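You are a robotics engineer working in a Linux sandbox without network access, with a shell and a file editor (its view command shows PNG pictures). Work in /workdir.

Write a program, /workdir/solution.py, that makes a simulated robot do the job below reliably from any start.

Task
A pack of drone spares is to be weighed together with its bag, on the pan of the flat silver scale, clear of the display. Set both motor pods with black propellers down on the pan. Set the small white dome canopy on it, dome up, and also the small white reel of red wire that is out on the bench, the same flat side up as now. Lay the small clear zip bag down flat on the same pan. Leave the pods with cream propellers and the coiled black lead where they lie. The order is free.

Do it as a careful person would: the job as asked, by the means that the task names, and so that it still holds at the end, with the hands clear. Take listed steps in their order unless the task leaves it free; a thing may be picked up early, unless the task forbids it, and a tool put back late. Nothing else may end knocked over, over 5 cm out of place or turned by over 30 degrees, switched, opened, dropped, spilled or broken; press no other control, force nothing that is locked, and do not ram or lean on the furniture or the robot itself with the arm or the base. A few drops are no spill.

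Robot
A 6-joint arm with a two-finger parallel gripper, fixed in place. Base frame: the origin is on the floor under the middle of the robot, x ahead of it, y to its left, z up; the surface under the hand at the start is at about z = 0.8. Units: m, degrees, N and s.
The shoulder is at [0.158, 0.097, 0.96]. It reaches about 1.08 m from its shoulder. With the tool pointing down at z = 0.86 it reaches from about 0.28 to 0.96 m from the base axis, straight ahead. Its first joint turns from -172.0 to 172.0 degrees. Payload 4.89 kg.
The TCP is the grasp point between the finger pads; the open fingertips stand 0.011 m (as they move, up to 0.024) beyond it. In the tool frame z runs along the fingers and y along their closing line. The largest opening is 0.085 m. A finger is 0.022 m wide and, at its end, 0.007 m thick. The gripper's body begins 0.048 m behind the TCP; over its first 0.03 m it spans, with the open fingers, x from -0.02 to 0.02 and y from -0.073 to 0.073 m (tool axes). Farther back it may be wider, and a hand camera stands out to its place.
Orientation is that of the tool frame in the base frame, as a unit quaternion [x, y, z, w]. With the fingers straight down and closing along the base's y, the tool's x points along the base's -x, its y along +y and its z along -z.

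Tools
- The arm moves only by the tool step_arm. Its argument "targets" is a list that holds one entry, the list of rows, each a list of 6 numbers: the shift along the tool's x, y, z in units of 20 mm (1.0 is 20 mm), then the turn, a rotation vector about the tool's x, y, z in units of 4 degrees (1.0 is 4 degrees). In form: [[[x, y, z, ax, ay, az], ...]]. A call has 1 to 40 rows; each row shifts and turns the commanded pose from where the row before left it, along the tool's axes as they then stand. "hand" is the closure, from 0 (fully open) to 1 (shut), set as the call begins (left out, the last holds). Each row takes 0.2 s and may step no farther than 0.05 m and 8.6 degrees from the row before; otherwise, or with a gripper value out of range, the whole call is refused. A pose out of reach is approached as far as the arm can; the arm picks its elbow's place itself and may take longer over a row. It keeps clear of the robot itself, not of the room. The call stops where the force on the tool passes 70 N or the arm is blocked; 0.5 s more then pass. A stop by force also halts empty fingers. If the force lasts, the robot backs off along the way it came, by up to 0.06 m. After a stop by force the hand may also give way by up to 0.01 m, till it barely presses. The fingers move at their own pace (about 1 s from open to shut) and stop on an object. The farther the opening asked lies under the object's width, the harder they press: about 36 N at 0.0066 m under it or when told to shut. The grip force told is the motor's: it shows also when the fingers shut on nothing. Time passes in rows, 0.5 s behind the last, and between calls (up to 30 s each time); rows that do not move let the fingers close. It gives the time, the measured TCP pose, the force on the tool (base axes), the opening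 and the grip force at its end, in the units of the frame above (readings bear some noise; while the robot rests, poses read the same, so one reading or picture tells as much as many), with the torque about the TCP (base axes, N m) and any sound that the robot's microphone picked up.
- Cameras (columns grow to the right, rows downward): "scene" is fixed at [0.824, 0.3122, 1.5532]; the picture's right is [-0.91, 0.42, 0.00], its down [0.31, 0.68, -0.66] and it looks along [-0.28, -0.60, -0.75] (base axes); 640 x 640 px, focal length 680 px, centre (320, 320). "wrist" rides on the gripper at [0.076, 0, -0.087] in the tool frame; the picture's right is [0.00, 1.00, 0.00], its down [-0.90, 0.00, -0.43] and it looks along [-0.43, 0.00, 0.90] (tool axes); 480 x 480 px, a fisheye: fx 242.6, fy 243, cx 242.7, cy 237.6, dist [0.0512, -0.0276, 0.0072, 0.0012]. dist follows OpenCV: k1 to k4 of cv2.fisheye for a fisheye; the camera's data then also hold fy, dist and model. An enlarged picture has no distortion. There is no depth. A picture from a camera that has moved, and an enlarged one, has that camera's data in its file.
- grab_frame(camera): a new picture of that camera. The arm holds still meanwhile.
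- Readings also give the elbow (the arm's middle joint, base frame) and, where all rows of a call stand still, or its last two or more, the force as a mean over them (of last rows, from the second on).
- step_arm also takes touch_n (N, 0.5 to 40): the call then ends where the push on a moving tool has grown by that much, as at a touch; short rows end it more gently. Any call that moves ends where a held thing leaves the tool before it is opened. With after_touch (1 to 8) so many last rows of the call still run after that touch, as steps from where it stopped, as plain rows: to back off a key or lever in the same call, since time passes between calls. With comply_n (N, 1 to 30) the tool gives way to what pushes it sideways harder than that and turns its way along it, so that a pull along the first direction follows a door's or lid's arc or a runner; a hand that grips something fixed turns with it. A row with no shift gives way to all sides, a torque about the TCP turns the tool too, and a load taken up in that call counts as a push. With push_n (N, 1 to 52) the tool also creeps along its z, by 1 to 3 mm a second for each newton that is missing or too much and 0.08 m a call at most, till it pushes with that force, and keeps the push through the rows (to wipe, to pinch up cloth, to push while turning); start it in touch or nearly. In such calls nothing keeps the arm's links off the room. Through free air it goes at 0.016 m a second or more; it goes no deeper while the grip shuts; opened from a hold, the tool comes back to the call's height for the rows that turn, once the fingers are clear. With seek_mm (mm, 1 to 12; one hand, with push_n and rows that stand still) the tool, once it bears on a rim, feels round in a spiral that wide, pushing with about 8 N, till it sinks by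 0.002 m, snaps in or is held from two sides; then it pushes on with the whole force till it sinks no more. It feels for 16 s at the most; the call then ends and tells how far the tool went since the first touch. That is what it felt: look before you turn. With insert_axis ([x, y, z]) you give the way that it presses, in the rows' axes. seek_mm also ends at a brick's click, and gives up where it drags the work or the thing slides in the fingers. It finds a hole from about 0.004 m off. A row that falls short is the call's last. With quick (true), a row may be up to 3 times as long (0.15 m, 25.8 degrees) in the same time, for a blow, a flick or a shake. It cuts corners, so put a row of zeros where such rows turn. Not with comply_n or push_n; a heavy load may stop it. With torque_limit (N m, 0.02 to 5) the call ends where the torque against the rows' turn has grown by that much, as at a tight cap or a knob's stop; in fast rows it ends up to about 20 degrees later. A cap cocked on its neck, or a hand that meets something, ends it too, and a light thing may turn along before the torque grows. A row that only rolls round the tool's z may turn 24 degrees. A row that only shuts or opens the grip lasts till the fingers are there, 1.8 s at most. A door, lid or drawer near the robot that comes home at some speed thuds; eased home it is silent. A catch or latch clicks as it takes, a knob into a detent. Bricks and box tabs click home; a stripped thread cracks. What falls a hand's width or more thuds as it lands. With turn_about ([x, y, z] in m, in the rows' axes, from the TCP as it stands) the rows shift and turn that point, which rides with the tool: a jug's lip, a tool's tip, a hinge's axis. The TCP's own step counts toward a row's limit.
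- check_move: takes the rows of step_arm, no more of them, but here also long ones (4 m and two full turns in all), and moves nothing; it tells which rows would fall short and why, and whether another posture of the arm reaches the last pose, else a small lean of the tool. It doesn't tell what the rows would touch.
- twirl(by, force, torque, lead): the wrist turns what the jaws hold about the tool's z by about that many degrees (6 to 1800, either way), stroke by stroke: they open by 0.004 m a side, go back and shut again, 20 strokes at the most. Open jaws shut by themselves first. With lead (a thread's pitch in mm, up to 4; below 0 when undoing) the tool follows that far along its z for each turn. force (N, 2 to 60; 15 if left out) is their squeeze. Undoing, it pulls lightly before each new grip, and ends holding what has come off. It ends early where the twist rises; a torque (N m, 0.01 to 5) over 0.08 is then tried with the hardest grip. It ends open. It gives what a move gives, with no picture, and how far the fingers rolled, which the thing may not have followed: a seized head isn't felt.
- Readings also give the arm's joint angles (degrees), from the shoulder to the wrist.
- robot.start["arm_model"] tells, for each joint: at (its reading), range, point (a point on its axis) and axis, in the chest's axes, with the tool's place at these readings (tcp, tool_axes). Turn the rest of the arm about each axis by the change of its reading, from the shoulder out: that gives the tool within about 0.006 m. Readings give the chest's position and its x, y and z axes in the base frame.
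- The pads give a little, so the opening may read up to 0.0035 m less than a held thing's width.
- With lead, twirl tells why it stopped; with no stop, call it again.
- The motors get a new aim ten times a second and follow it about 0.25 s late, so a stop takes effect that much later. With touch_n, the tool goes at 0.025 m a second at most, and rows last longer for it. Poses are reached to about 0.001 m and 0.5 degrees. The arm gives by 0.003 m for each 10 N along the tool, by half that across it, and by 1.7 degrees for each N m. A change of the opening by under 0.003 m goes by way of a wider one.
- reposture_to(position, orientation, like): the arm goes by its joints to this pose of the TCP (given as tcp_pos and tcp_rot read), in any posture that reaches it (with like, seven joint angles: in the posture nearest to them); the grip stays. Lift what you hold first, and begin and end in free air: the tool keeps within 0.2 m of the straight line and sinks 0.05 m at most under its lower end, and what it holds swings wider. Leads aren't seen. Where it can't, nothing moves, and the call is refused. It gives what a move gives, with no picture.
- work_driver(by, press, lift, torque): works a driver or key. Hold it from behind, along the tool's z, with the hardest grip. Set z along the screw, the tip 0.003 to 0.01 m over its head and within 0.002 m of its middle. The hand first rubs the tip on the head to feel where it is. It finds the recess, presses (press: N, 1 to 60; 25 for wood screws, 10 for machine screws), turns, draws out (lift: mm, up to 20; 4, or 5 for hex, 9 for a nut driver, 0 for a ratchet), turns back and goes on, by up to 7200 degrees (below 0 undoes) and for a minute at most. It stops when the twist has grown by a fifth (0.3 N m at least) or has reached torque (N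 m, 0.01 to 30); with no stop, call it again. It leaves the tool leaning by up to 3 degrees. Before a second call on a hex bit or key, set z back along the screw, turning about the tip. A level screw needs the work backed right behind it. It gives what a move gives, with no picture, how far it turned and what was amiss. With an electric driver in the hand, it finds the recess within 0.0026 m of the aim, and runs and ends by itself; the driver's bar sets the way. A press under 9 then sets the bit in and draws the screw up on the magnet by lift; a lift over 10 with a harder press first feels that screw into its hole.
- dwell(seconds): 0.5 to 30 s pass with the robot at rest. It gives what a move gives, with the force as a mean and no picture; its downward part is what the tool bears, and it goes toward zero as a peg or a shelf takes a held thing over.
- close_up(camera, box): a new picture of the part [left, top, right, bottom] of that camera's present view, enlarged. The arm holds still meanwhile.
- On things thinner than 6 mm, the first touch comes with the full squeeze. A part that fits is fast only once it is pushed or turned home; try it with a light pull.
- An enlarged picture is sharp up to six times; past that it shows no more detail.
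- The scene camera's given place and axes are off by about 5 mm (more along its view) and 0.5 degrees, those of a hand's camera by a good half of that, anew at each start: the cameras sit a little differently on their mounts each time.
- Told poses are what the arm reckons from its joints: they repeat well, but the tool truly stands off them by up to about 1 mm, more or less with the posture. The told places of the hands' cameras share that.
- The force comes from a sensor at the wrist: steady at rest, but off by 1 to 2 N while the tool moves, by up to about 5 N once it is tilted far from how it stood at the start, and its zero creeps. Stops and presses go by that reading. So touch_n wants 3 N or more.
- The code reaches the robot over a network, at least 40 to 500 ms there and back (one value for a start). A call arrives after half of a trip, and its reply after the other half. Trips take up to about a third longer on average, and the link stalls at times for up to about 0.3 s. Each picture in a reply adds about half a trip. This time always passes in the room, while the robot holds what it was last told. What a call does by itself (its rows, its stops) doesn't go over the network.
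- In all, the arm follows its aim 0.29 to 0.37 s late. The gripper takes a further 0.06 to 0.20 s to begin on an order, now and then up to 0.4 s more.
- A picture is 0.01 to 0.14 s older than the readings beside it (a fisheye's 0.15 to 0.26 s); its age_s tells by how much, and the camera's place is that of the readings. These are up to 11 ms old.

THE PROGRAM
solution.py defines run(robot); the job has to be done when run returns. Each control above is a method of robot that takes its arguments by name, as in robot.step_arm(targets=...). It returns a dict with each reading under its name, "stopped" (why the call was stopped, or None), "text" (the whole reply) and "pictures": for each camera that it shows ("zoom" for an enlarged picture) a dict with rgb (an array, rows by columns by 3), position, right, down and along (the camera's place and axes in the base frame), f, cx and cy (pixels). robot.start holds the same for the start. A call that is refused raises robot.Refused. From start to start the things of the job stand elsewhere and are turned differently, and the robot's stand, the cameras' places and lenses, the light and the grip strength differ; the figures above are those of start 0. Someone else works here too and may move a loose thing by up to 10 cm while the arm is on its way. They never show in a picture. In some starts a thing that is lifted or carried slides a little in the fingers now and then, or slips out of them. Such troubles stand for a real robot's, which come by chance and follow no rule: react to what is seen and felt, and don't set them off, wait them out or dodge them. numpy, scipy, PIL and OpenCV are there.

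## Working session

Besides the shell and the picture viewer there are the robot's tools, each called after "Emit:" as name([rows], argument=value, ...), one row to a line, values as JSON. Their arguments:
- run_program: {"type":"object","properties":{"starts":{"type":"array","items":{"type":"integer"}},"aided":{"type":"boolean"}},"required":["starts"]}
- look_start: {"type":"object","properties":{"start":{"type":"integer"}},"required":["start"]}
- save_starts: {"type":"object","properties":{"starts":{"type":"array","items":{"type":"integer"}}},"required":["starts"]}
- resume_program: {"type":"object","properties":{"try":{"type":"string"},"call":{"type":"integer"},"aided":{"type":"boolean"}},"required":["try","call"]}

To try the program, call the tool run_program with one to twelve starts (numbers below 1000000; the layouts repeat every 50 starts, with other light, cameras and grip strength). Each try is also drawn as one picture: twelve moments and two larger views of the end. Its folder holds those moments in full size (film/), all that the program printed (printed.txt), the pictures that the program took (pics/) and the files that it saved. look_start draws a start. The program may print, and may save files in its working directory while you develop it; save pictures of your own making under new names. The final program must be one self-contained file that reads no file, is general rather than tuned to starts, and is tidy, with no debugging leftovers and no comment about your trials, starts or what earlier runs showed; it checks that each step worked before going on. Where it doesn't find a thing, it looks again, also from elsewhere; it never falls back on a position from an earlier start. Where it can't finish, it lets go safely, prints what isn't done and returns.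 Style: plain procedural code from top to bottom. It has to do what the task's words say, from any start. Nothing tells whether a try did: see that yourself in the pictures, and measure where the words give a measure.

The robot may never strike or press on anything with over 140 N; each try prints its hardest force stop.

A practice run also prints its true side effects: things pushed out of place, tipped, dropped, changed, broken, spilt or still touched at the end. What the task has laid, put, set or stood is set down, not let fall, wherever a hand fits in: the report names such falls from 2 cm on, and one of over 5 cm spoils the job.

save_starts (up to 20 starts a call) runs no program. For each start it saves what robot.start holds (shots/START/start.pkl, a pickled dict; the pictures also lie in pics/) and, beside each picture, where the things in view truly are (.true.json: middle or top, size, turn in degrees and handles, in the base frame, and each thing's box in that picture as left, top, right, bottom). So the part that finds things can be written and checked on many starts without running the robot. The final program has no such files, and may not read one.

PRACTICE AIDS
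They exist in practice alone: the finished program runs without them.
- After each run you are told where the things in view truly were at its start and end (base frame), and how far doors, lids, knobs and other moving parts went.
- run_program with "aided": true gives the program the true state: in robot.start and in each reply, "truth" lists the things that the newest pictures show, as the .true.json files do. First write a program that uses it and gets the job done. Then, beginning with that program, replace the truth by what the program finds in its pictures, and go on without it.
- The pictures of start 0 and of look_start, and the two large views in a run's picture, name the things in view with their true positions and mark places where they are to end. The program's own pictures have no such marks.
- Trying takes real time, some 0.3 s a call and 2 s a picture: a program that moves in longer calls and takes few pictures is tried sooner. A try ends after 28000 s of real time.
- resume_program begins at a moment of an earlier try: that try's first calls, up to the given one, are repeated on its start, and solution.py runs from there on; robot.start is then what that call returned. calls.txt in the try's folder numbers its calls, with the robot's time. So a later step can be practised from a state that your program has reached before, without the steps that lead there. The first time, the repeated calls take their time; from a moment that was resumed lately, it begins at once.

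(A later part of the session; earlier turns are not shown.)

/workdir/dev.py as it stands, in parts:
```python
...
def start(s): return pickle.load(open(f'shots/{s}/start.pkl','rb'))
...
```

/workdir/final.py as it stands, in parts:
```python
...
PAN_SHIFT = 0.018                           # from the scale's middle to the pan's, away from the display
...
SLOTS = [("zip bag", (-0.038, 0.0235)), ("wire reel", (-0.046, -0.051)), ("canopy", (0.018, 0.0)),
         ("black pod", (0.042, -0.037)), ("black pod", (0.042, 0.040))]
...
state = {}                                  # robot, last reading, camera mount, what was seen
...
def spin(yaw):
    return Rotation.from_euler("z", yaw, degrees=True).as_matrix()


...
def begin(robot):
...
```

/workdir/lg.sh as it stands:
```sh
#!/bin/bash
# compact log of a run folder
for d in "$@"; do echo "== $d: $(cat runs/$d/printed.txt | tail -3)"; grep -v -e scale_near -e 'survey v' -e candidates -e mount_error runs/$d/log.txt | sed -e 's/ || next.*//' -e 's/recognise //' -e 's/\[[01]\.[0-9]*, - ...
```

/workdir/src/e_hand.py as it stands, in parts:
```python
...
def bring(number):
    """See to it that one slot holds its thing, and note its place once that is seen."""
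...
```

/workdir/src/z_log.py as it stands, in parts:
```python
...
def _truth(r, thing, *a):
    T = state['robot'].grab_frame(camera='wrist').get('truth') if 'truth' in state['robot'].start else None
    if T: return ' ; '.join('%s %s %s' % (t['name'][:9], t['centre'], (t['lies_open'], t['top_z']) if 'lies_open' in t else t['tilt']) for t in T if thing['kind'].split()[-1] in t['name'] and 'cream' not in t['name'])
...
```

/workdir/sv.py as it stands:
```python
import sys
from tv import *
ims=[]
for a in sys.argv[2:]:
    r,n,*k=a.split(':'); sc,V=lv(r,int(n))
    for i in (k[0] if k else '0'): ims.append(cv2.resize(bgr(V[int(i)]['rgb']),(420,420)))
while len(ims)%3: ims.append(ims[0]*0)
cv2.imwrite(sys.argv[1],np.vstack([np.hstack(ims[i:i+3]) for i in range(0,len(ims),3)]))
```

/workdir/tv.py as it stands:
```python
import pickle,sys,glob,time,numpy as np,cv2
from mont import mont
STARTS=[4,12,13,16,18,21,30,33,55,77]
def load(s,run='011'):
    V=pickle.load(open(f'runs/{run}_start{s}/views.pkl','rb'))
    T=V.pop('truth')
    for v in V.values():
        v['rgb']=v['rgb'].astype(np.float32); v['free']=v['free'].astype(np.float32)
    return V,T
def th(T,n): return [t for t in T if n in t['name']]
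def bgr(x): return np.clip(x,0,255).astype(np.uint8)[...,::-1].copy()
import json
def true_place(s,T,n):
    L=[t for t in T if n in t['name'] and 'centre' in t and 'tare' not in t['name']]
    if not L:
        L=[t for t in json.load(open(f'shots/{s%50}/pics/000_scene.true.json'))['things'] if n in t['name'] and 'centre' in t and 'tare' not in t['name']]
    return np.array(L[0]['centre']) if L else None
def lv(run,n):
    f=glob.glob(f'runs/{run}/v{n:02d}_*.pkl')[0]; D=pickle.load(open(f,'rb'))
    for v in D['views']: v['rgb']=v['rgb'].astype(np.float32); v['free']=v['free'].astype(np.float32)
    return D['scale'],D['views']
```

Emit:
run_program(starts=[56,57,58,59,60,61,62], aided=true)

```text
start 56: the program ran to its end; ended at 199 s after 103 calls; force stops 0; side effects: none; picture: runs/022_start56/film.png
truly, at the start (base frame, m): black anticlockwise motor pod middle [0.942, -0.026, 0.818], turned 178.0 degrees; bench scale pan top [0.678, -0.2, 0.818], turned -90.0 degrees; black anticlockwise motor pod middle [0.889, 0.016, 0.821], turned 87.0 degrees; drone canopy middle [0.918, -0.089, 0.809], turned -90.0 degrees; wire reel middle [0.604, -0.381, 0.811], turned -24.0 degrees; zip bag middle [0.667, -0.017, 0.804], its own corners [[0.622, 0.017, 0.805], [0.616, -0.041, 0.806], [0.71, -0.05, 0.804], [0.715, 0.008, 0.805]], 100% lying open; bench scale tare button middle [0.574, -0.255, 0.819], slid to -0.0 (shut 0.0, open 0.002); bench scale middle [0.66, -0.2, 0.809], turned -90.0 degrees
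truly, at the end (base frame, m): black anticlockwise motor pod middle [0.942, -0.026, 0.818], turned 178.0 degrees; bench scale pan top [0.678, -0.2, 0.818], turned -90.0 degrees; black anticlockwise motor pod middle [0.889, 0.016, 0.821], turned 87.0 degrees; drone canopy middle [0.918, -0.089, 0.809], turned -90.0 degrees; wire reel middle [0.604, -0.381, 0.811], turned -24.0 degrees; zip bag middle [0.64, -0.174, 0.825], its own corners [[0.614, -0.222, 0.825], [0.662, -0.212, 0.834], [0.665, -0.134, 0.826], [0.618, -0.13, 0.829]], 88% lying open; bench scale tare button middle [0.574, -0.255, 0.819], slid to -0.0 (shut 0.0, open 0.002); bench scale middle [0.66, -0.2, 0.809], turned -90.0 degrees
truly, parts that move: bench scale tare button slides from 0 (shut) to 2 (open) mm: -0 at the start, -0 to -0 on the way, -0 at the end; propeller turns from 0 (shut) to 360 (open) degrees: 0 at the start, 0 to 0 on the way, 0 at the end; guide cover turns from 0 (shut) to 178 (open) degrees: -0 at the start, -0 to -0 on the way, -0 at the end; propeller turns from 0 (shut) to 360 (open) degrees: 1.3 at the start, 1.3 to 1.3 on the way, 1.3 at the end; charger mode slider slides from 0 (shut) to 32 (open) mm: 0 at the start, 0 to 0 on the way, 0 at the end; throttle dial turns from 0 (shut) to 120 (open) degrees: 0 at the start, 0 to 0 on the way, 0 at the end; thrust stand switch turns from 0 (shut) to 24 (open) degrees: 0 at the start, 0 to 0 on the way, 0 at the end; charger start key slides from 0 (shut) to 2 (open) mm: -0 at the start, -0 to -0 on the way, -0 at the end
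All five things are on the pan.

start 57: the program ran to its end; ended at 164 s after 89 calls; force stops 0; side effects: none; picture: runs/022_start57/film.png
truly, at the start (base frame, m): black anticlockwise motor pod middle [0.892, -0.026, 0.818], turned 178.0 degrees; bench scale pan top [0.628, -0.2, 0.818], turned -90.0 degrees; black anticlockwise motor pod middle [0.839, 0.016, 0.821], turned 87.0 degrees; drone canopy middle [0.868, -0.089, 0.809], turned -90.0 degrees; wire reel middle [0.624, -0.505, 0.811], turned -1.0 degrees; zip bag middle [0.617, -0.016, 0.804], its own corners [[0.572, 0.017, 0.805], [0.566, -0.041, 0.806], [0.66, -0.05, 0.804], [0.665, 0.008, 0.805]], 100% lying open; bench scale middle [0.61, -0.2, 0.809], turned -90.0 degrees; bench scale tare button middle [0.524, -0.255, 0.819], slid to -0.0 (shut 0.0, open 0.002); micro plug middle [0.728, -0.044, 0.802], turned -93.0 degrees; charging lead middle [0.757, -0.03, 0.801]; USB plug middle [0.768, -0.026, 0.803], turned -124.0 degrees; arm card middle [0.782, -0.175, 0.801], turned -88.0 degrees; white clockwise motor pod middle [0.828, -0.048, 0.816], turned -63.0 degrees; propeller middle [0.836, -0.027, 0.821], turned to 0.0 degrees (shut 0.0, open 360.0); arm card middle [0.747, 0.084, 0.804], turned 177.0 degrees
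truly, at the end (base frame, m): black anticlockwise motor pod middle [0.892, -0.026, 0.818], turned 178.0 degrees; bench scale pan top [0.628, -0.2, 0.818], turned -90.0 degrees; black anticlockwise motor pod middle [0.839, 0.016, 0.821], turned 87.0 degrees; drone canopy middle [0.868, -0.089, 0.809], turned -90.0 degrees; wire reel middle [0.624, -0.505, 0.811], turned -1.0 degrees; zip bag middle [0.586, -0.179, 0.827], its own corners [[0.566, -0.231, 0.828], [0.616, -0.214, 0.832], [0.606, -0.137, 0.827], [0.556, -0.138, 0.827]], 90% lying open; bench scale middle [0.61, -0.2, 0.809], turned -90.0 degrees; bench scale tare button middle [0.524, -0.255, 0.819], slid to -0.0 (shut 0.0, open 0.002); micro plug middle [0.728, -0.044, 0.802], turned -93.0 degrees; charging lead middle [0.757, -0.03, 0.801]; USB plug middle [0.768, -0.026, 0.803], turned -124.0 degrees; arm card middle [0.782, -0.175, 0.801], turned -88.0 degrees; white clockwise motor pod middle [0.828, -0.048, 0.816], turned -63.0 degrees; propeller middle [0.836, -0.027, 0.821], turned to 0.0 degrees (shut 0.0, open 360.0); arm card middle [0.747, 0.084, 0.804], turned 177.0 degrees
truly, parts that move: bench scale tare button slides from 0 (shut) to 2 (open) mm: -0 at the start, -0 to -0 on the way, -0 at the end; propeller turns from 0 (shut) to 360 (open) degrees: 0 at the start, 0 to 0 on the way, 0 at the end; propeller turns from 0 (shut) to 360 (open) degrees: 0 at the start, 0 to 0 on the way, 0 at the end; guide cover turns from 0 (shut) to 178 (open) degrees: -0 at the start, -0 to -0 on the way, -0 at the end; propeller turns from 0 (shut) to 360 (open) degrees: 1.3 at the start, 1.3 to 1.3 on the way, 1.3 at the end; propeller turns from 0 (shut) to 360 (open) degrees: 0 at the start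, 0 to 0 on the way, 0 at the end; propeller turns from 0 (shut) to 360 (open) degrees: 0 at the start, 0 to 0 on the way, 0 at the end; charger mode slider slides from 0 (shut) to 32 (open) mm: 0 at the start, 0 to 0 on the way, 0 at the end
All five things are on the pan.

start 58: the program ran to its end; ended at 267 s after 158 calls; force stops 0; side effects: none; picture: runs/022_start58/film.png
truly, at the start (base frame, m): black anticlockwise motor pod middle [0.842, -0.026, 0.818], turned 178.0 degrees; bench scale pan top [0.578, -0.2, 0.818], turned -90.0 degrees; black anticlockwise motor pod middle [0.789, 0.016, 0.821], turned 87.0 degrees; drone canopy middle [0.818, -0.089, 0.809], turned -90.0 degrees; wire reel middle [0.576, -0.407, 0.811], turned 97.0 degrees; zip bag middle [0.567, -0.016, 0.804], its own corners [[0.522, 0.017, 0.805], [0.516, -0.041, 0.806], [0.61, -0.05, 0.804], [0.615, 0.008, 0.805]], 100% lying open; bench scale tare button middle [0.474, -0.255, 0.819], slid to -0.0 (shut 0.0, open 0.002); bench scale middle [0.56, -0.2, 0.809], turned -90.0 degrees; micro plug middle [0.678, -0.044, 0.802], turned -93.0 degrees; charging lead middle [0.707, -0.03, 0.801]; USB plug middle [0.718, -0.026, 0.803], turned -124.0 degrees; arm card middle [0.732, -0.175, 0.801], turned -88.0 degrees; arm card middle [0.697, 0.084, 0.804], turned 177.0 degrees; white clockwise motor pod middle [0.778, -0.048, 0.816], turned -63.0 degrees
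truly, at the end (base frame, m): black anticlockwise motor pod middle [0.842, -0.026, 0.818], turned 178.0 degrees; bench scale pan top [0.578, -0.2, 0.818], turned -90.0 degrees; black anticlockwise motor pod middle [0.789, 0.016, 0.821], turned 87.0 degrees; drone canopy middle [0.818, -0.089, 0.809], turned -90.0 degrees; wire reel middle [0.576, -0.407, 0.811], turned 97.0 degrees; zip bag middle [0.558, -0.023, 0.812], its own corners [[0.506, -0.037, 0.806], [0.548, -0.065, 0.802], [0.601, -0.012, 0.82], [0.564, 0.015, 0.828]], 79% lying open; bench scale tare button middle [0.474, -0.255, 0.819], slid to -0.0 (shut 0.0, open 0.002); bench scale middle [0.56, -0.2, 0.809], turned -90.0 degrees; micro plug middle [0.678, -0.044, 0.802], turned -93.0 degrees; charging lead middle [0.707, -0.03, 0.801]; USB plug middle [0.718, -0.026, 0.803], turned -124.0 degrees; arm card middle [0.732, -0.175, 0.801], turned -88.0 degrees; arm card middle [0.697, 0.084, 0.804], turned 177.0 degrees; white clockwise motor pod middle [0.778, -0.048, 0.816], turned -63.0 degrees
truly, parts that move: bench scale tare button slides from 0 (shut) to 2 (open) mm: -0 at the start, -0 to -0 on the way, -0 at the end; guide cover turns from 0 (shut) to 178 (open) degrees: -0 at the start, -0 to -0 on the way, -0 at the end; propeller turns from 0 (shut) to 360 (open) degrees: 1.3 at the start, 1.3 to 1.3 on the way, 1.3 at the end; propeller turns from 0 (shut) to 360 (open) degrees: 0 at the start, 0 to 0 on the way, 0 at the end; propeller turns from 0 (shut) to 360 (open) degrees: 1.3 at the start, 1.3 to 1.3 on the way, 1.3 at the end; propeller turns from 0 (shut) to 360 (open) degrees: 0 at the start, 0 to 0 on the way, 0 at the end; propeller turns from 0 (shut) to 360 (open) degrees: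 0 at the start, 0 to 0 on the way, 0 at the end; charger mode slider slides from 0 (shut) to 32 (open) mm: 0 at the start, 0 to 0 on the way, 0 at the end
Not done, not seen in place on the pan: zip bag

start 59: the program ran to its end; ended at 204 s after 89 calls; force stops 0; side effects: none; picture: runs/022_start59/film.png
truly, at the start (base frame, m): black anticlockwise motor pod middle [0.892, -0.026, 0.818], turned 178.0 degrees; bench scale pan top [0.628, -0.2, 0.818], turned -90.0 degrees; black anticlockwise motor pod middle [0.839, 0.016, 0.821], turned 87.0 degrees; drone canopy middle [0.868, -0.089, 0.809], turned -90.0 degrees; wire reel middle [0.668, -0.411, 0.811], turned -163.0 degrees; zip bag middle [0.617, -0.016, 0.804], its own corners [[0.572, 0.017, 0.805], [0.566, -0.041, 0.806], [0.66, -0.05, 0.804], [0.665, 0.008, 0.805]], 100% lying open; bench scale tare button middle [0.524, -0.255, 0.819], slid to -0.0 (shut 0.0, open 0.002); bench scale middle [0.61, -0.2, 0.809], turned -90.0 degrees; throttle dial middle [0.85, -0.37, 0.852], turned to 0.0 degrees (shut 0.0, open 120.0); arm card middle [0.782, -0.175, 0.801], turned -88.0 degrees
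truly, at the end (base frame, m): black anticlockwise motor pod middle [0.892, -0.026, 0.818], turned 178.0 degrees; bench scale pan top [0.628, -0.2, 0.818], turned -90.0 degrees; black anticlockwise motor pod middle [0.839, 0.016, 0.821], turned 87.0 degrees; drone canopy middle [0.868, -0.089, 0.809], turned -90.0 degrees; wire reel middle [0.668, -0.411, 0.811], turned -163.0 degrees; zip bag middle [0.583, -0.177, 0.825], its own corners [[0.557, -0.226, 0.826], [0.612, -0.22, 0.828], [0.6, -0.139, 0.824], [0.556, -0.133, 0.827]], 93% lying open; bench scale tare button middle [0.524, -0.255, 0.819], slid to -0.0 (shut 0.0, open 0.002); bench scale middle [0.61, -0.2, 0.809], turned -90.0 degrees; throttle dial middle [0.85, -0.37, 0.852], turned to 0.0 degrees (shut 0.0, open 120.0); arm card middle [0.782, -0.175, 0.801], turned -88.0 degrees
truly, parts that move: bench scale tare button slides from 0 (shut) to 2 (open) mm: -0 at the start, -0 to -0 on the way, -0 at the end; throttle dial turns from 0 (shut) to 120 (open) degrees: 0 at the start, 0 to 0 on the way, 0 at the end; propeller turns from 0 (shut) to 360 (open) degrees: 0 at the start, 0 to 0 on the way, 0 at the end; guide cover turns from 0 (shut) to 178 (open) degrees: -0 at the start, -0 to -0 on the way, -0 at the end; propeller turns from 0 (shut) to 360 (open) degrees: 0 at the start, 0 to 0 on the way, 0 at the end; propeller turns from 0 (shut) to 360 (open) degrees: 1.3 at the start, 1.3 to 1.3 on the way, 1.3 at the end; propeller turns from 0 (shut) to 360 (open) degrees: 0 at the start, 0 to 0 on the way, 0 at the end; propeller turns from 0 (shut) to 360 (open) degrees: 0 at the start, 0 to 0 on the way, 0 at the end
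All five things are on the pan.

start 60: the program ran to its end; ended at 149 s after 89 calls; force stops 0; side effects: none; picture: runs/022_start60/film.png
truly, at the start (base frame, m): black anticlockwise motor pod middle [0.842, -0.126, 0.818], turned 178.0 degrees; bench scale pan top [0.578, -0.3, 0.818], turned -90.0 degrees; black anticlockwise motor pod middle [0.789, -0.084, 0.821], turned 87.0 degrees; drone canopy middle [0.818, -0.189, 0.809], turned -90.0 degrees; wire reel middle [0.624, -0.619, 0.811], turned -15.0 degrees; zip bag middle [0.567, -0.116, 0.804], its own corners [[0.522, -0.083, 0.805], [0.516, -0.141, 0.806], [0.61, -0.15, 0.804], [0.615, -0.092, 0.805]], 100% lying open; arm card middle [0.697, -0.016, 0.804], turned 177.0 degrees; micro plug middle [0.678, -0.144, 0.802], turned -93.0 degrees; charging lead middle [0.707, -0.13, 0.801]; USB plug middle [0.718, -0.126, 0.803], turned -124.0 degrees; guide cover middle [0.76, -0.009, 0.803], turned to -0.0 degrees (shut 0.0, open 178.0); build guide middle [0.76, -0.009, 0.802], turned -86.0 degrees; parts list middle [0.765, -0.011, 0.8], its own corners [[0.687, 0.038, 0.8], [0.694, -0.07, 0.8], [0.844, -0.059, 0.8], [0.836, 0.048, 0.8]], 100% lying open; white clockwise motor pod middle [0.778, -0.148, 0.816], turned -63.0 degrees; propeller middle [0.786, -0.127, 0.821], turned to 0.0 degrees (shut 0.0, open 360.0); arm card middle [0.791, -0.019, 0.806], turned 180.0 degrees
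truly, at the end (base frame, m): black anticlockwise motor pod middle [0.842, -0.126, 0.818], turned 178.0 degrees; bench scale pan top [0.578, -0.3, 0.818], turned -90.0 degrees; black anticlockwise motor pod middle [0.789, -0.084, 0.821], turned 87.0 degrees; drone canopy middle [0.818, -0.189, 0.809], turned -90.0 degrees; wire reel middle [0.624, -0.619, 0.811], turned -15.0 degrees; zip bag middle [0.54, -0.28, 0.829], its own corners [[0.507, -0.323, 0.825], [0.557, -0.322, 0.826], [0.566, -0.246, 0.833], [0.522, -0.244, 0.846]], 80% lying open; arm card middle [0.697, -0.016, 0.804], turned 177.0 degrees; micro plug middle [0.678, -0.144, 0.802], turned -93.0 degrees; charging lead middle [0.707, -0.13, 0.801]; USB plug middle [0.718, -0.126, 0.803], turned -124.0 degrees; guide cover middle [0.76, -0.009, 0.803], turned to -0.0 degrees (shut 0.0, open 178.0); build guide middle [0.76, -0.009, 0.802], turned -86.0 degrees; parts list middle [0.765, -0.011, 0.8], its own corners [[0.687, 0.038, 0.8], [0.694, -0.07, 0.8], [0.844, -0.059, 0.8], [0.836, 0.048, 0.8]], 100% lying open; white clockwise motor pod middle [0.778, -0.148, 0.816], turned -63.0 degrees; propeller middle [0.786, -0.127, 0.821], turned to 0.0 degrees (shut 0.0, open 360.0); arm card middle [0.791, -0.019, 0.806], turned 180.0 degrees
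truly, parts that move: guide cover turns from 0 (shut) to 178 (open) degrees: -0 at the start, -0 to -0 on the way, -0 at the end; propeller turns from 0 (shut) to 360 (open) degrees: 0 at the start, 0 to 1.3 on the way, 0 at the end; propeller turns from 0 (shut) to 360 (open) degrees: 1.3 at the start, 1.3 to 1.3 on the way, 1.3 at the end; propeller turns from 0 (shut) to 360 (open) degrees: 0 at the start, 0 to 0 on the way, 0 at the end; propeller turns from 0 (shut) to 360 (open) degrees: 0 at the start, 0 to 0 on the way, 0 at the end; throttle dial turns from 0 (shut) to 120 (open) degrees: 0 at the start, 0 to 0 on the way, 0 at the end; thrust stand switch turns from 0 (shut) to 24 (open) degrees: 0 at the start, 0 to 0 on the way, 0 at the end; charger mode slider slides from 0 (shut) to 32 (open) mm: 0 at the start, 0 to 0 on the way, 0 at the end
All five things are on the pan.

start 61: the program ran to its end; ended at 155 s after 85 calls; force stops 0; side effects: none; picture: runs/022_start61/film.png
truly, at the start (base frame, m): black anticlockwise motor pod middle [0.842, -0.126, 0.818], turned 178.0 degrees; bench scale pan top [0.578, -0.3, 0.818], turned -90.0 degrees; black anticlockwise motor pod middle [0.789, -0.084, 0.821], turned 87.0 degrees; drone canopy middle [0.818, -0.189, 0.809], turned -90.0 degrees; wire reel middle [0.499, -0.673, 0.811], turned -136.0 degrees; zip bag middle [0.567, -0.116, 0.804], its own corners [[0.522, -0.083, 0.805], [0.516, -0.141, 0.806], [0.61, -0.15, 0.804], [0.615, -0.092, 0.805]], 100% lying open; arm card middle [0.697, -0.016, 0.804], turned 177.0 degrees; guide cover middle [0.76, -0.009, 0.803], turned to -0.0 degrees (shut 0.0, open 178.0); build guide middle [0.76, -0.009, 0.802],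 turned -86.0 degrees; parts list middle [0.765, -0.011, 0.8], its own corners [[0.687, 0.038, 0.8], [0.694, -0.07, 0.8], [0.844, -0.059, 0.8], [0.836, 0.048, 0.8]], 100% lying open; charging lead middle [0.707, -0.13, 0.801]; USB plug middle [0.718, -0.126, 0.803], turned -124.0 degrees; arm card middle [0.791, -0.019, 0.806], turned 180.0 degrees; arm card middle [0.797, -0.008, 0.804], turned -180.0 degrees; flight hub middle [0.75, 0.2, 0.809], turned -90.0 degrees; propeller middle [0.801, -0.066, 0.806], turned to 1.3 degrees (shut 0.0, open 360.0)
truly, at the end (base frame, m): black anticlockwise motor pod middle [0.842, -0.126, 0.818], turned 178.0 degrees; bench scale pan top [0.578, -0.3, 0.818], turned -90.0 degrees; black anticlockwise motor pod middle [0.789, -0.084, 0.821], turned 87.0 degrees; drone canopy middle [0.818, -0.189, 0.809], turned -90.0 degrees; wire reel middle [0.499, -0.673, 0.811], turned -136.0 degrees; zip bag middle [0.536, -0.275, 0.825], its own corners [[0.511, -0.324, 0.829], [0.563, -0.314, 0.834], [0.564, -0.229, 0.819], [0.506, -0.23, 0.823]], 95% lying open; arm card middle [0.697, -0.016, 0.804], turned 177.0 degrees; guide cover middle [0.76, -0.009, 0.803], turned to -0.0 degrees (shut 0.0, open 178.0); build guide middle [0.76, -0.009, 0.802], turned -86.0 degrees; parts list middle [0.765, -0.011, 0.8], its own corners [[0.687, 0.038, 0.8], [0.694, -0.07, 0.8], [0.844, -0.059, 0.8], [0.836, 0.048, 0.8]], 100% lying open; charging lead middle [0.707, -0.13, 0.801]; USB plug middle [0.718, -0.126, 0.803], turned -124.0 degrees; arm card middle [0.791, -0.019, 0.806], turned 180.0 degrees; arm card middle [0.797, -0.008, 0.804], turned -180.0 degrees; flight hub middle [0.75, 0.2, 0.809], turned -90.0 degrees; propeller middle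 [0.801, -0.066, 0.806], turned to 1.3 degrees (shut 0.0, open 360.0)
truly, parts that move: guide cover turns from 0 (shut) to 178 (open) degrees: -0 at the start, -0 to -0 on the way, -0 at the end; propeller turns from 0 (shut) to 360 (open) degrees: 1.3 at the start, 1.3 to 1.3 on the way, 1.3 at the end; propeller turns from 0 (shut) to 360 (open) degrees: 1.3 at the start, 1.3 to 1.3 on the way, 1.3 at the end; propeller turns from 0 (shut) to 360 (open) degrees: 0 at the start, 0 to 0 on the way, 0 at the end; propeller turns from 0 (shut) to 360 (open) degrees: 0 at the start, 0 to 0 on the way, 0 at the end; throttle dial turns from 0 (shut) to 120 (open) degrees: 0 at the start, 0 to 0 on the way, 0 at the end; thrust stand switch turns from 0 (shut) to 24 (open) degrees: 0 at the start, 0 to 0 on the way, 0 at the end; charger mode slider slides from 0 (shut) to 32 (open) mm: 0 at the start, 0 to 0 on the way, 0 at the end
All five things are on the pan.

start 62: the program ran to its end; ended at 220 s after 123 calls; force stops 0; side effects: none; picture: runs/022_start62/film.png
truly, at the start (base frame, m): black anticlockwise motor pod middle [0.842, -0.126, 0.818], turned 178.0 degrees; bench scale pan top [0.578, -0.3, 0.818], turned -90.0 degrees; black anticlockwise motor pod middle [0.789, -0.084, 0.821], turned 87.0 degrees; drone canopy middle [0.818, -0.189, 0.809], turned -90.0 degrees; wire reel middle [0.517, -0.502, 0.811], turned -1.0 degrees; zip bag middle [0.566, -0.116, 0.804], its own corners [[0.522, -0.083, 0.805], [0.516, -0.141, 0.806], [0.61, -0.15, 0.804], [0.615, -0.092, 0.805]], 100% lying open; arm card middle [0.697, -0.016, 0.804], turned 177.0 degrees; guide cover middle [0.76, -0.01, 0.803], turned to -0.0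 degrees (shut 0.0, open 178.0); build guide middle [0.76, -0.01, 0.802], turned -86.0 degrees; flight hub middle [0.75, 0.2, 0.809], turned -90.0 degrees; parts list middle [0.765, -0.011, 0.8], its own corners [[0.687, 0.037, 0.8], [0.694, -0.07, 0.8], [0.844, -0.06, 0.8], [0.836, 0.048, 0.8]], 100% lying open; arm card middle [0.791, -0.019, 0.806], turned 180.0 degrees; micro plug middle [0.678, -0.144, 0.802], turned -93.0 degrees; arm card middle [0.797, -0.009, 0.804], turned -180.0 degrees; charging lead middle [0.707, -0.13, 0.801]; USB plug middle [0.718, -0.126, 0.803], turned -124.0 degrees
truly, at the end (base frame, m): black anticlockwise motor pod middle [0.842, -0.126, 0.818], turned 178.0 degrees; bench scale pan top [0.578, -0.3, 0.818], turned -90.0 degrees; black anticlockwise motor pod middle [0.789, -0.084, 0.821], turned 87.0 degrees; drone canopy middle [0.818, -0.189, 0.809], turned -90.0 degrees; wire reel middle [0.517, -0.502, 0.811], turned -1.0 degrees; zip bag middle [0.537, -0.276, 0.826], its own corners [[0.514, -0.325, 0.826], [0.562, -0.312, 0.831], [0.555, -0.238, 0.831], [0.512, -0.244, 0.842]], 81% lying open; arm card middle [0.697, -0.016, 0.804], turned 177.0 degrees; guide cover middle [0.76, -0.01, 0.803], turned to -0.0 degrees (shut 0.0, open 178.0); build guide middle [0.76, -0.01, 0.802], turned -86.0 degrees; flight hub middle [0.75, 0.2, 0.809], turned -90.0 degrees; parts list middle [0.765, -0.011, 0.8], its own corners [[0.687, 0.037, 0.8], [0.694, -0.07, 0.8], [0.844, -0.06, 0.8], [0.836, 0.048, 0.8]], 100% lying open; arm card middle [0.791, -0.019, 0.806], turned 180.0 degrees; micro plug middle [0.678, -0.144, 0.802], turned -93.0 degrees; arm card middle [0.797, -0.009, 0.804], turned -180.0 degrees; charging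 lead middle [0.707, -0.13, 0.801]; USB plug middle [0.718, -0.126, 0.803], turned -124.0 degrees
truly, parts that move: guide cover turns from 0 (shut) to 178 (open) degrees: -0 at the start, -0 to -0 on the way, -0 at the end; propeller turns from 0 (shut) to 360 (open) degrees: 1.3 at the start, 0 to 1.3 on the way, 0 at the end; propeller turns from 0 (shut) to 360 (open) degrees: 1.3 at the start, 1.3 to 1.3 on the way, 1.3 at the end; propeller turns from 0 (shut) to 360 (open) degrees: 0 at the start, 0 to 0 on the way, 0 at the end; propeller turns from 0 (shut) to 360 (open) degrees: 0 at the start, 0 to 0 on the way, 0 at the end; throttle dial turns from 0 (shut) to 120 (open) degrees: 0 at the start, 0 to 0 on the way, 0 at the end; thrust stand switch turns from 0 (shut) to 24 (open) degrees: 0 at the start, 0 to 0 on the way, 0 at the end; charger mode slider slides from 0 (shut) to 32 (open) mm: 0 at the start, 0 to 0 on the way, 0 at the end
All five things are on the pan.
```

```bash
cd /workdir; ./lg.sh $(ls runs | grep ^022) | sed -e 's/like [0-9.]* //' -e 's/transfer zip bag//' -e 's/zip bag: //'| cut -c1-260
```

```text
== 022_start56: All five things are on the pan.

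[ 57.4] v02 fit 0.70 pan [-12, 184] yaw -5.2 /  yaw -50 lean 0 turn 95 / f 9.3 / pinch gap 0.0012 grip 24
DROP at 0.45 n 56 /  [0.623, -0.064, 0.806] (0.98, 0.817)
[ 91.0] v03 fit 0.61 pan [-55, 136] yaw 36.8 / f 4.6 / slide_bag done /  [0.662, -0.02, 0.808] (0.93, 0.816)
[119.3] v04 fit 0.61 pan [-15, 181] yaw -0.0 /  yaw -45 lean 0 turn 90 / f 9.2 / pinch gap 0.0016 grip 3 / f 20.3 / carry gap 0.0016 grip 3 /  [0.633, -0.181, 0.828] (0.88, 0.836)
[164.9] v05 fit 0.53 pan [-42, 17] yaw -32.1 / f 4.8 / slide_bag done /  [0.64, -0.174, 0.825] (0.88, 0.834)
[192.9] v06 fit 0.49 pan [-37, 21] yaw -89.0
== 022_start57: All five things are on the pan.

[ 52.6] v02 fit 0.68 pan [-11, 185] yaw -5.6 /  yaw -51 lean 0 turn 96 / f 9.5 / pinch gap 0.0012 grip 6 / step STOPPED stopped in row 13: the held thing left the tool;  at [0.5666, -0.0821, 0.884] gap 0.0000
DROP at 0.60 n 57 /  [0.575, -0.054, 0.805] (1.0, 0.812)
[ 88.2] v03 fit 0.65 pan [-52, 147] yaw 38.9 / f 4.6 / slide_bag done /  [0.612, -0.02, 0.807] (0.95, 0.815)
[114.6] v04 fit 0.61 pan [-14, 182] yaw -0.1 /  yaw -45 lean 0 turn 90 / f 9.2 / pinch gap 0.0016 grip 7 / f 20.3 / carry gap 0.0016 grip 7 /  [0.586, -0.179, 0.827] (0.9, 0.837)
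[157.9] v05 fit 0.56 pan [-39, 20] yaw -81.4
== 022_start58: Not done, not seen in place on the pan: zip bag

[ 58.3] v02 fit 0.68 pan [-13, 185] yaw -5.3 /  yaw -50 lean 0 turn 95 / f 9.0 / f 9.0 / pinch gap 0.0013 grip 34
DROP at 0.75 n 58 /  [0.509, -0.086, 0.81] (0.93, 0.825)
[107.2] v03 fit 0.53 pan [-68, 113] yaw 56.7 / f 4.7 / slide_bag done /  [0.558, -0.023, 0.812] (0.79, 0.832)
[137.5] v04 fit 0.50 pan [-20, 175] yaw 41.6 / still_there False yaw -3 lean 0 turn 48 /  [0.558, -0.023, 0.812] (0.79, 0.832)
[151.0] v05 fit 0.50 pan [-20, 176] yaw 43.9 / still_there False yaw -1 lean 0 turn 46 /  [0.558, -0.023, 0.812] (0.79, 0.832)
[164.5] v06 fit 0.50 pan [-19, 176] yaw 43.4 / still_there False yaw -2 lean 0 turn 46 /  [0.558, -0.023, 0.812] (0.79, 0.832)
[177.4] v07 fit 0.50 pan [-19, 176] yaw 43.1 / still_there False yaw -2 lean 0 turn 47 /  [0.558, -0.023, 0.812] (0.79, 0.832)
[190.7] v08 fit 0.50 pan [-20, 176] yaw 43.3 / still_there False yaw -2 lean 0 turn 46 /  [0.558, -0.023, 0.812] (0.79, 0.832)
[204.3] v09 fit 0.50 pan [-20, 176] yaw 44.5 / still_there False yaw -1 lean 0 turn 45 /  [0.558, -0.023, 0.812] (0.79, 0.832)
[217.6] v10 fit 0.50 pan [-20, 176] yaw 44.1 / still_there False yaw -1 lean 0 turn 46 /  [0.558, -0.023, 0.812] (0.79, 0.832)
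[230.5] v11 fit 0.50 pan [-19, 176] yaw 44.1 / still_there False yaw -1 lean 0 turn 46 /  [0.558, -0.023, 0.812] (0.79, 0.832)
[243.8] v12 fit 0.50 pan [-20, 176] yaw 44.0 / still_there False yaw -1 lean 0 turn 46 /  [0.558, -0.023, 0.812] (0.79, 0.832)
[257.0] v13 fit 0.50 pan [-19, 176] yaw 42.8 / still_there False yaw -2 lean 0 turn 47 /  [0.558, -0.023, 0.812] (0.79, 0.832)
== 022_start59: All five things are on the pan.

[ 67.4] v02 fit 0.68 pan [-12, 184] yaw -5.6 /  yaw -51 lean 0 turn 96 / f 9.5 / pinch gap 0.0016 grip 3
DROP at 0.90 n 59 /  [0.552, -0.089, 0.813] (0.94, 0.832)
[110.9] v03 fit 0.48 pan [-73, 109] yaw 80.5 / f 4.8 / slide_bag done /  [0.614, -0.016, 0.807] (0.94, 0.815)
[145.8] v04 fit 0.64 pan [-13, 184] yaw -8.5 /  yaw -54 lean 0 turn 98 / f 9.4 / pinch gap 0.0016 grip 4 / f 20.3 / carry gap 0.0016 grip 3 /  [0.583, -0.177, 0.825] (0.93, 0.831)
[197.2] v05 fit 0.59 pan [-44, 22] yaw -87.7
== 022_start60: All five things are on the pan.

[ 48.2] v02 fit 0.66 pan [-12, 184] yaw -5.5 /  yaw -51 lean 0 turn 96 / f 9.3 / pinch gap 0.0015 grip 20
DROP at 1.00 n 60 /  [0.491, -0.182, 0.809] (0.95, 0.824)
[ 79.3] v03 fit 0.55 pan [-87, 116] yaw 57.7 / f 4.3 / slide_bag done /  [0.559, -0.118, 0.81] (0.84, 0.828)
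[107.3] v04 fit 0.60 pan [-16, 183] yaw -3.5 /  yaw -48 lean 0 turn 93 / f 9.2 / pinch gap 0.0015 grip 20 / f 20.1 / carry gap 0.0015 grip 20 /  [0.54, -0.28, 0.829] (0.8, 0.848)
[143.8] v05 fit 0.44 pan [-37, 17] yaw 82.9
== 022_start61: All five things are on the pan.

[ 53.8] v02 fit 0.66 pan [-11, 184] yaw -5.2 /  yaw -50 lean 0 turn 95 / f 8.6 / pinch gap 0.0007 grip 0
DROP at 1.15 n 61 /  [0.565, -0.116, 0.804] (1.0, 0.813)
[ 91.5] v03 
[106.0] v04 fit 0.66 pan [-13, 184] yaw -4.4 /  yaw -49 lean 0 turn 94 / f 8.6 / pinch gap 0.0017 grip 4 / f 20.4 / carry gap 0.0017 grip 3 /  [0.536, -0.275, 0.825] (0.95, 0.836)
[148.7] v05 fit 0.58 pan [-40, 24] yaw -85.8
== 022_start62: All five things are on the pan.

[ 54.0] v02 fit 0.67 pan [-11, 183] yaw -5.2 /  yaw -50 lean 0 turn 95 / f 9.2 / pinch gap 0.0011 grip 40
DROP at 1.35 n 62 /  [0.486, -0.184, 0.809] (0.95, 0.825)
[ 87.5] v03 fit 0.54 pan [-91, 114] yaw 55.0
[ 96.0] v04 fit 0.54 pan [-91, 114] yaw 55.4 / f 4.7 / slide_bag done /  [0.555, -0.118, 0.81] (0.84, 0.827)
[125.1] v05 fit 0.59 pan [-20, 182] yaw -1.9 /  yaw -47 lean 0 turn 92 / f 8.9 / pinch gap 0.0011 grip 40 / f 20.0 / carry gap 0.0011 grip 40 /  [0.538, -0.277, 0.828] (0.77, 0.853)
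[164.1] v06 fit 0.45 pan [-31, 16] yaw -44.8 / f 4.5 / slide_bag done /  [0.539, -0.269, 0.826] (0.81, 0.846)
[189.7] v07 fit 0.45 pan [-37, 32] yaw -83.7 / f 4.5 / slide_bag done /  [0.537, -0.276, 0.826] (0.81, 0.844)
[213.7] v08 fit 0.45 pan [-39, 18] yaw -84.0
```

```bash
cd /workdir; python3 sv.py v/a.png 022_start58:3:0 022_start58:4:02 022_start60:3:0 022_start60:4:0 022_start60:5:0 022_start56:3:0 022_start56:4:0 022_start56:6:0
```

```text
(no output)
```

View /workdir/v/a.png

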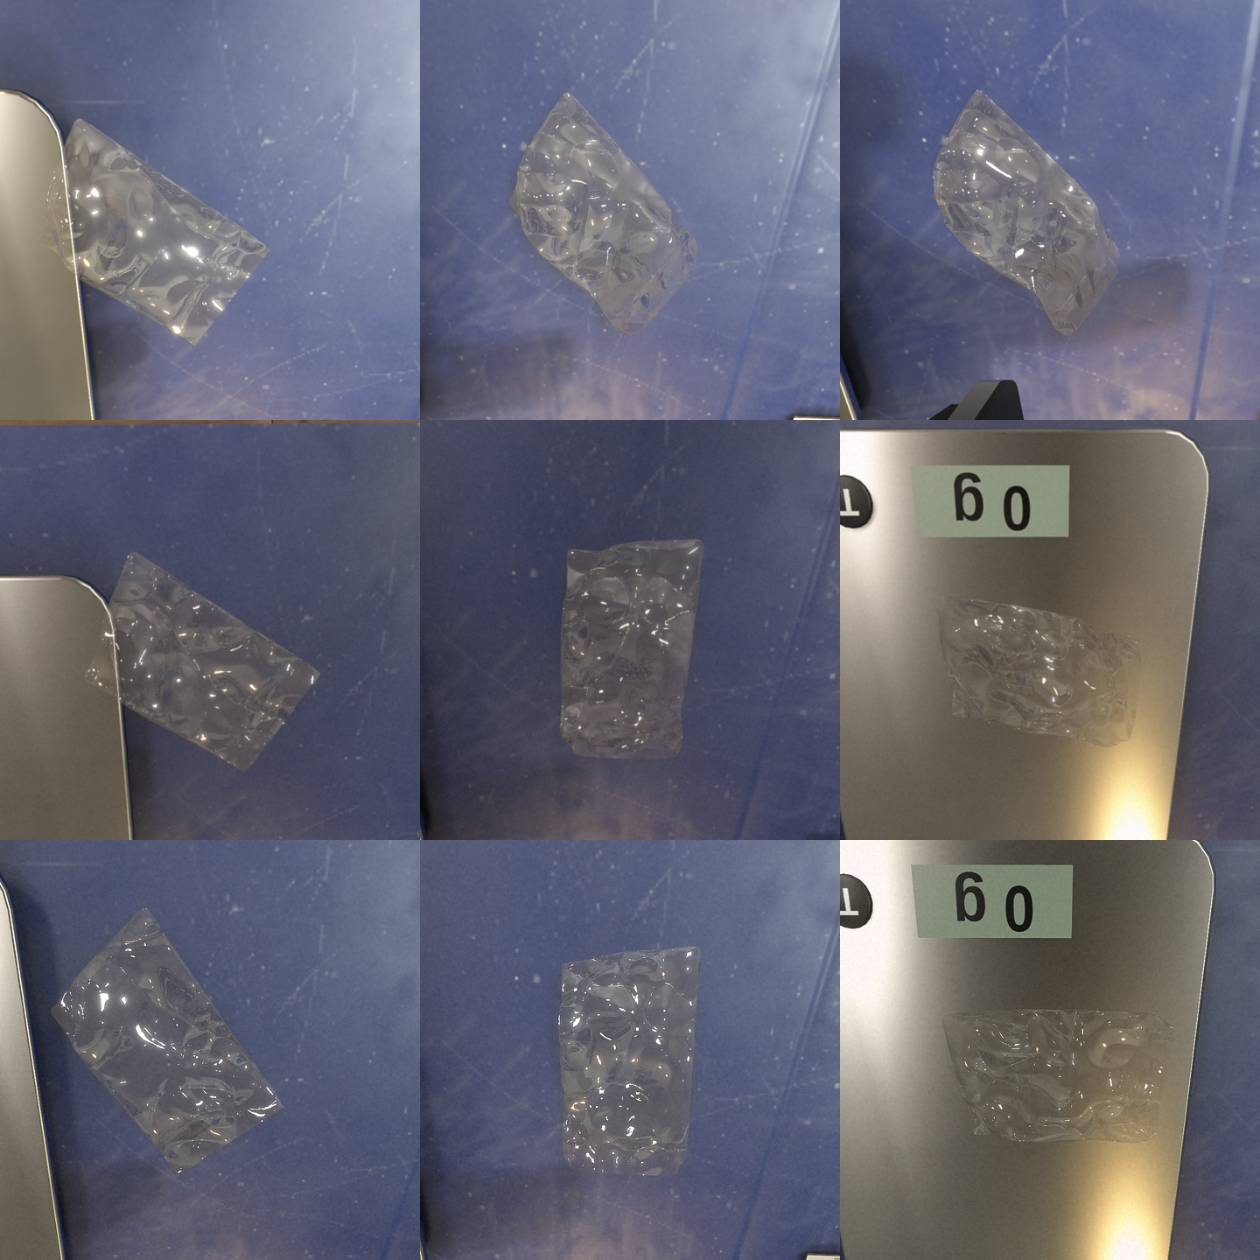

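```bash
cd /workdir; cat > mkres.py <<'E'
import pickle,re,sys,numpy as np
T={}
for r in ['021_start54']+['022_start%d'%n for n in (56,57,58,59,60,62)]:
    calls=[l.split() for l in open('runs/%s/calls.txt'%r) if l[0].isdigit()]
    c=[c for c in calls if c[3]=='grab_frame'][0]
    n=int(c[0])-1; t=float(calls[[x[0] for x in calls].index(str(n))][1])
    d=pickle.load(open('runs/%s/v02_zipbag.pkl'%r,'rb'))
    log=open('runs/%s/log.txt'%r).read()
    m=re.search(r'mount_error \[(.*?)\] \[(.*?)\]',log)
    e=[float(x)/1000 for x in m[1].split()]+[float(np.radians(float(x))) for x in m[2].split()]
    p=eval(re.search(r'transfer zip bag (\[.*?\])',log)[1])
    T[t]=(d['scale']['middle'].tolist(),float(d['scale']['yaw']),e,p)
    print(r,n,t,p)
open('src/x_res.py','w').write('''

# experiment: resume after a drop of the bag
_T=%r
SLOTS[:] = SLOTS[:1]
def run(robot):
    t=robot.start['time_s']; mid,yaw,e,p=_T[min(_T,key=lambda k:abs(k-t))]
    class R: start=dict(robot.start,pictures=robot.grab_frame(camera='wrist')['pictures'],arm_model={'point':[[0.06,0,0]]},truth=1)
    begin(R); state['robot']=robot; robot.start['truth']=1
    state.update(mount_error=np.array(e),scale={'middle':np.array(mid),'yaw':yaw,'pan':np.array(mid)+PAN_SHIFT*spin(yaw)[:,0]})
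    state['placed'][0]=np.array(p)
    bring(0)
''' % T)
E
python3 mkres.py; python3 sv.py v/a.png 021_start54:3:0 022_start56:3:0 022_start57:3:0 022_start58:3:0 022_start59:3:0 022_start62:4:0
```

```text
021_start54 44 90.5 [0.608, -0.118, 0.807]
022_start56 45 83.0 [0.623, -0.064, 0.806]
022_start57 45 81.1 [0.575, -0.054, 0.805]
022_start58 51 99.0 [0.509, -0.086, 0.81]
022_start59 45 100.5 [0.552, -0.089, 0.813]
022_start60 45 72.4 [0.491, -0.182, 0.809]
022_start62 45 79.5 [0.486, -0.184, 0.809]
```

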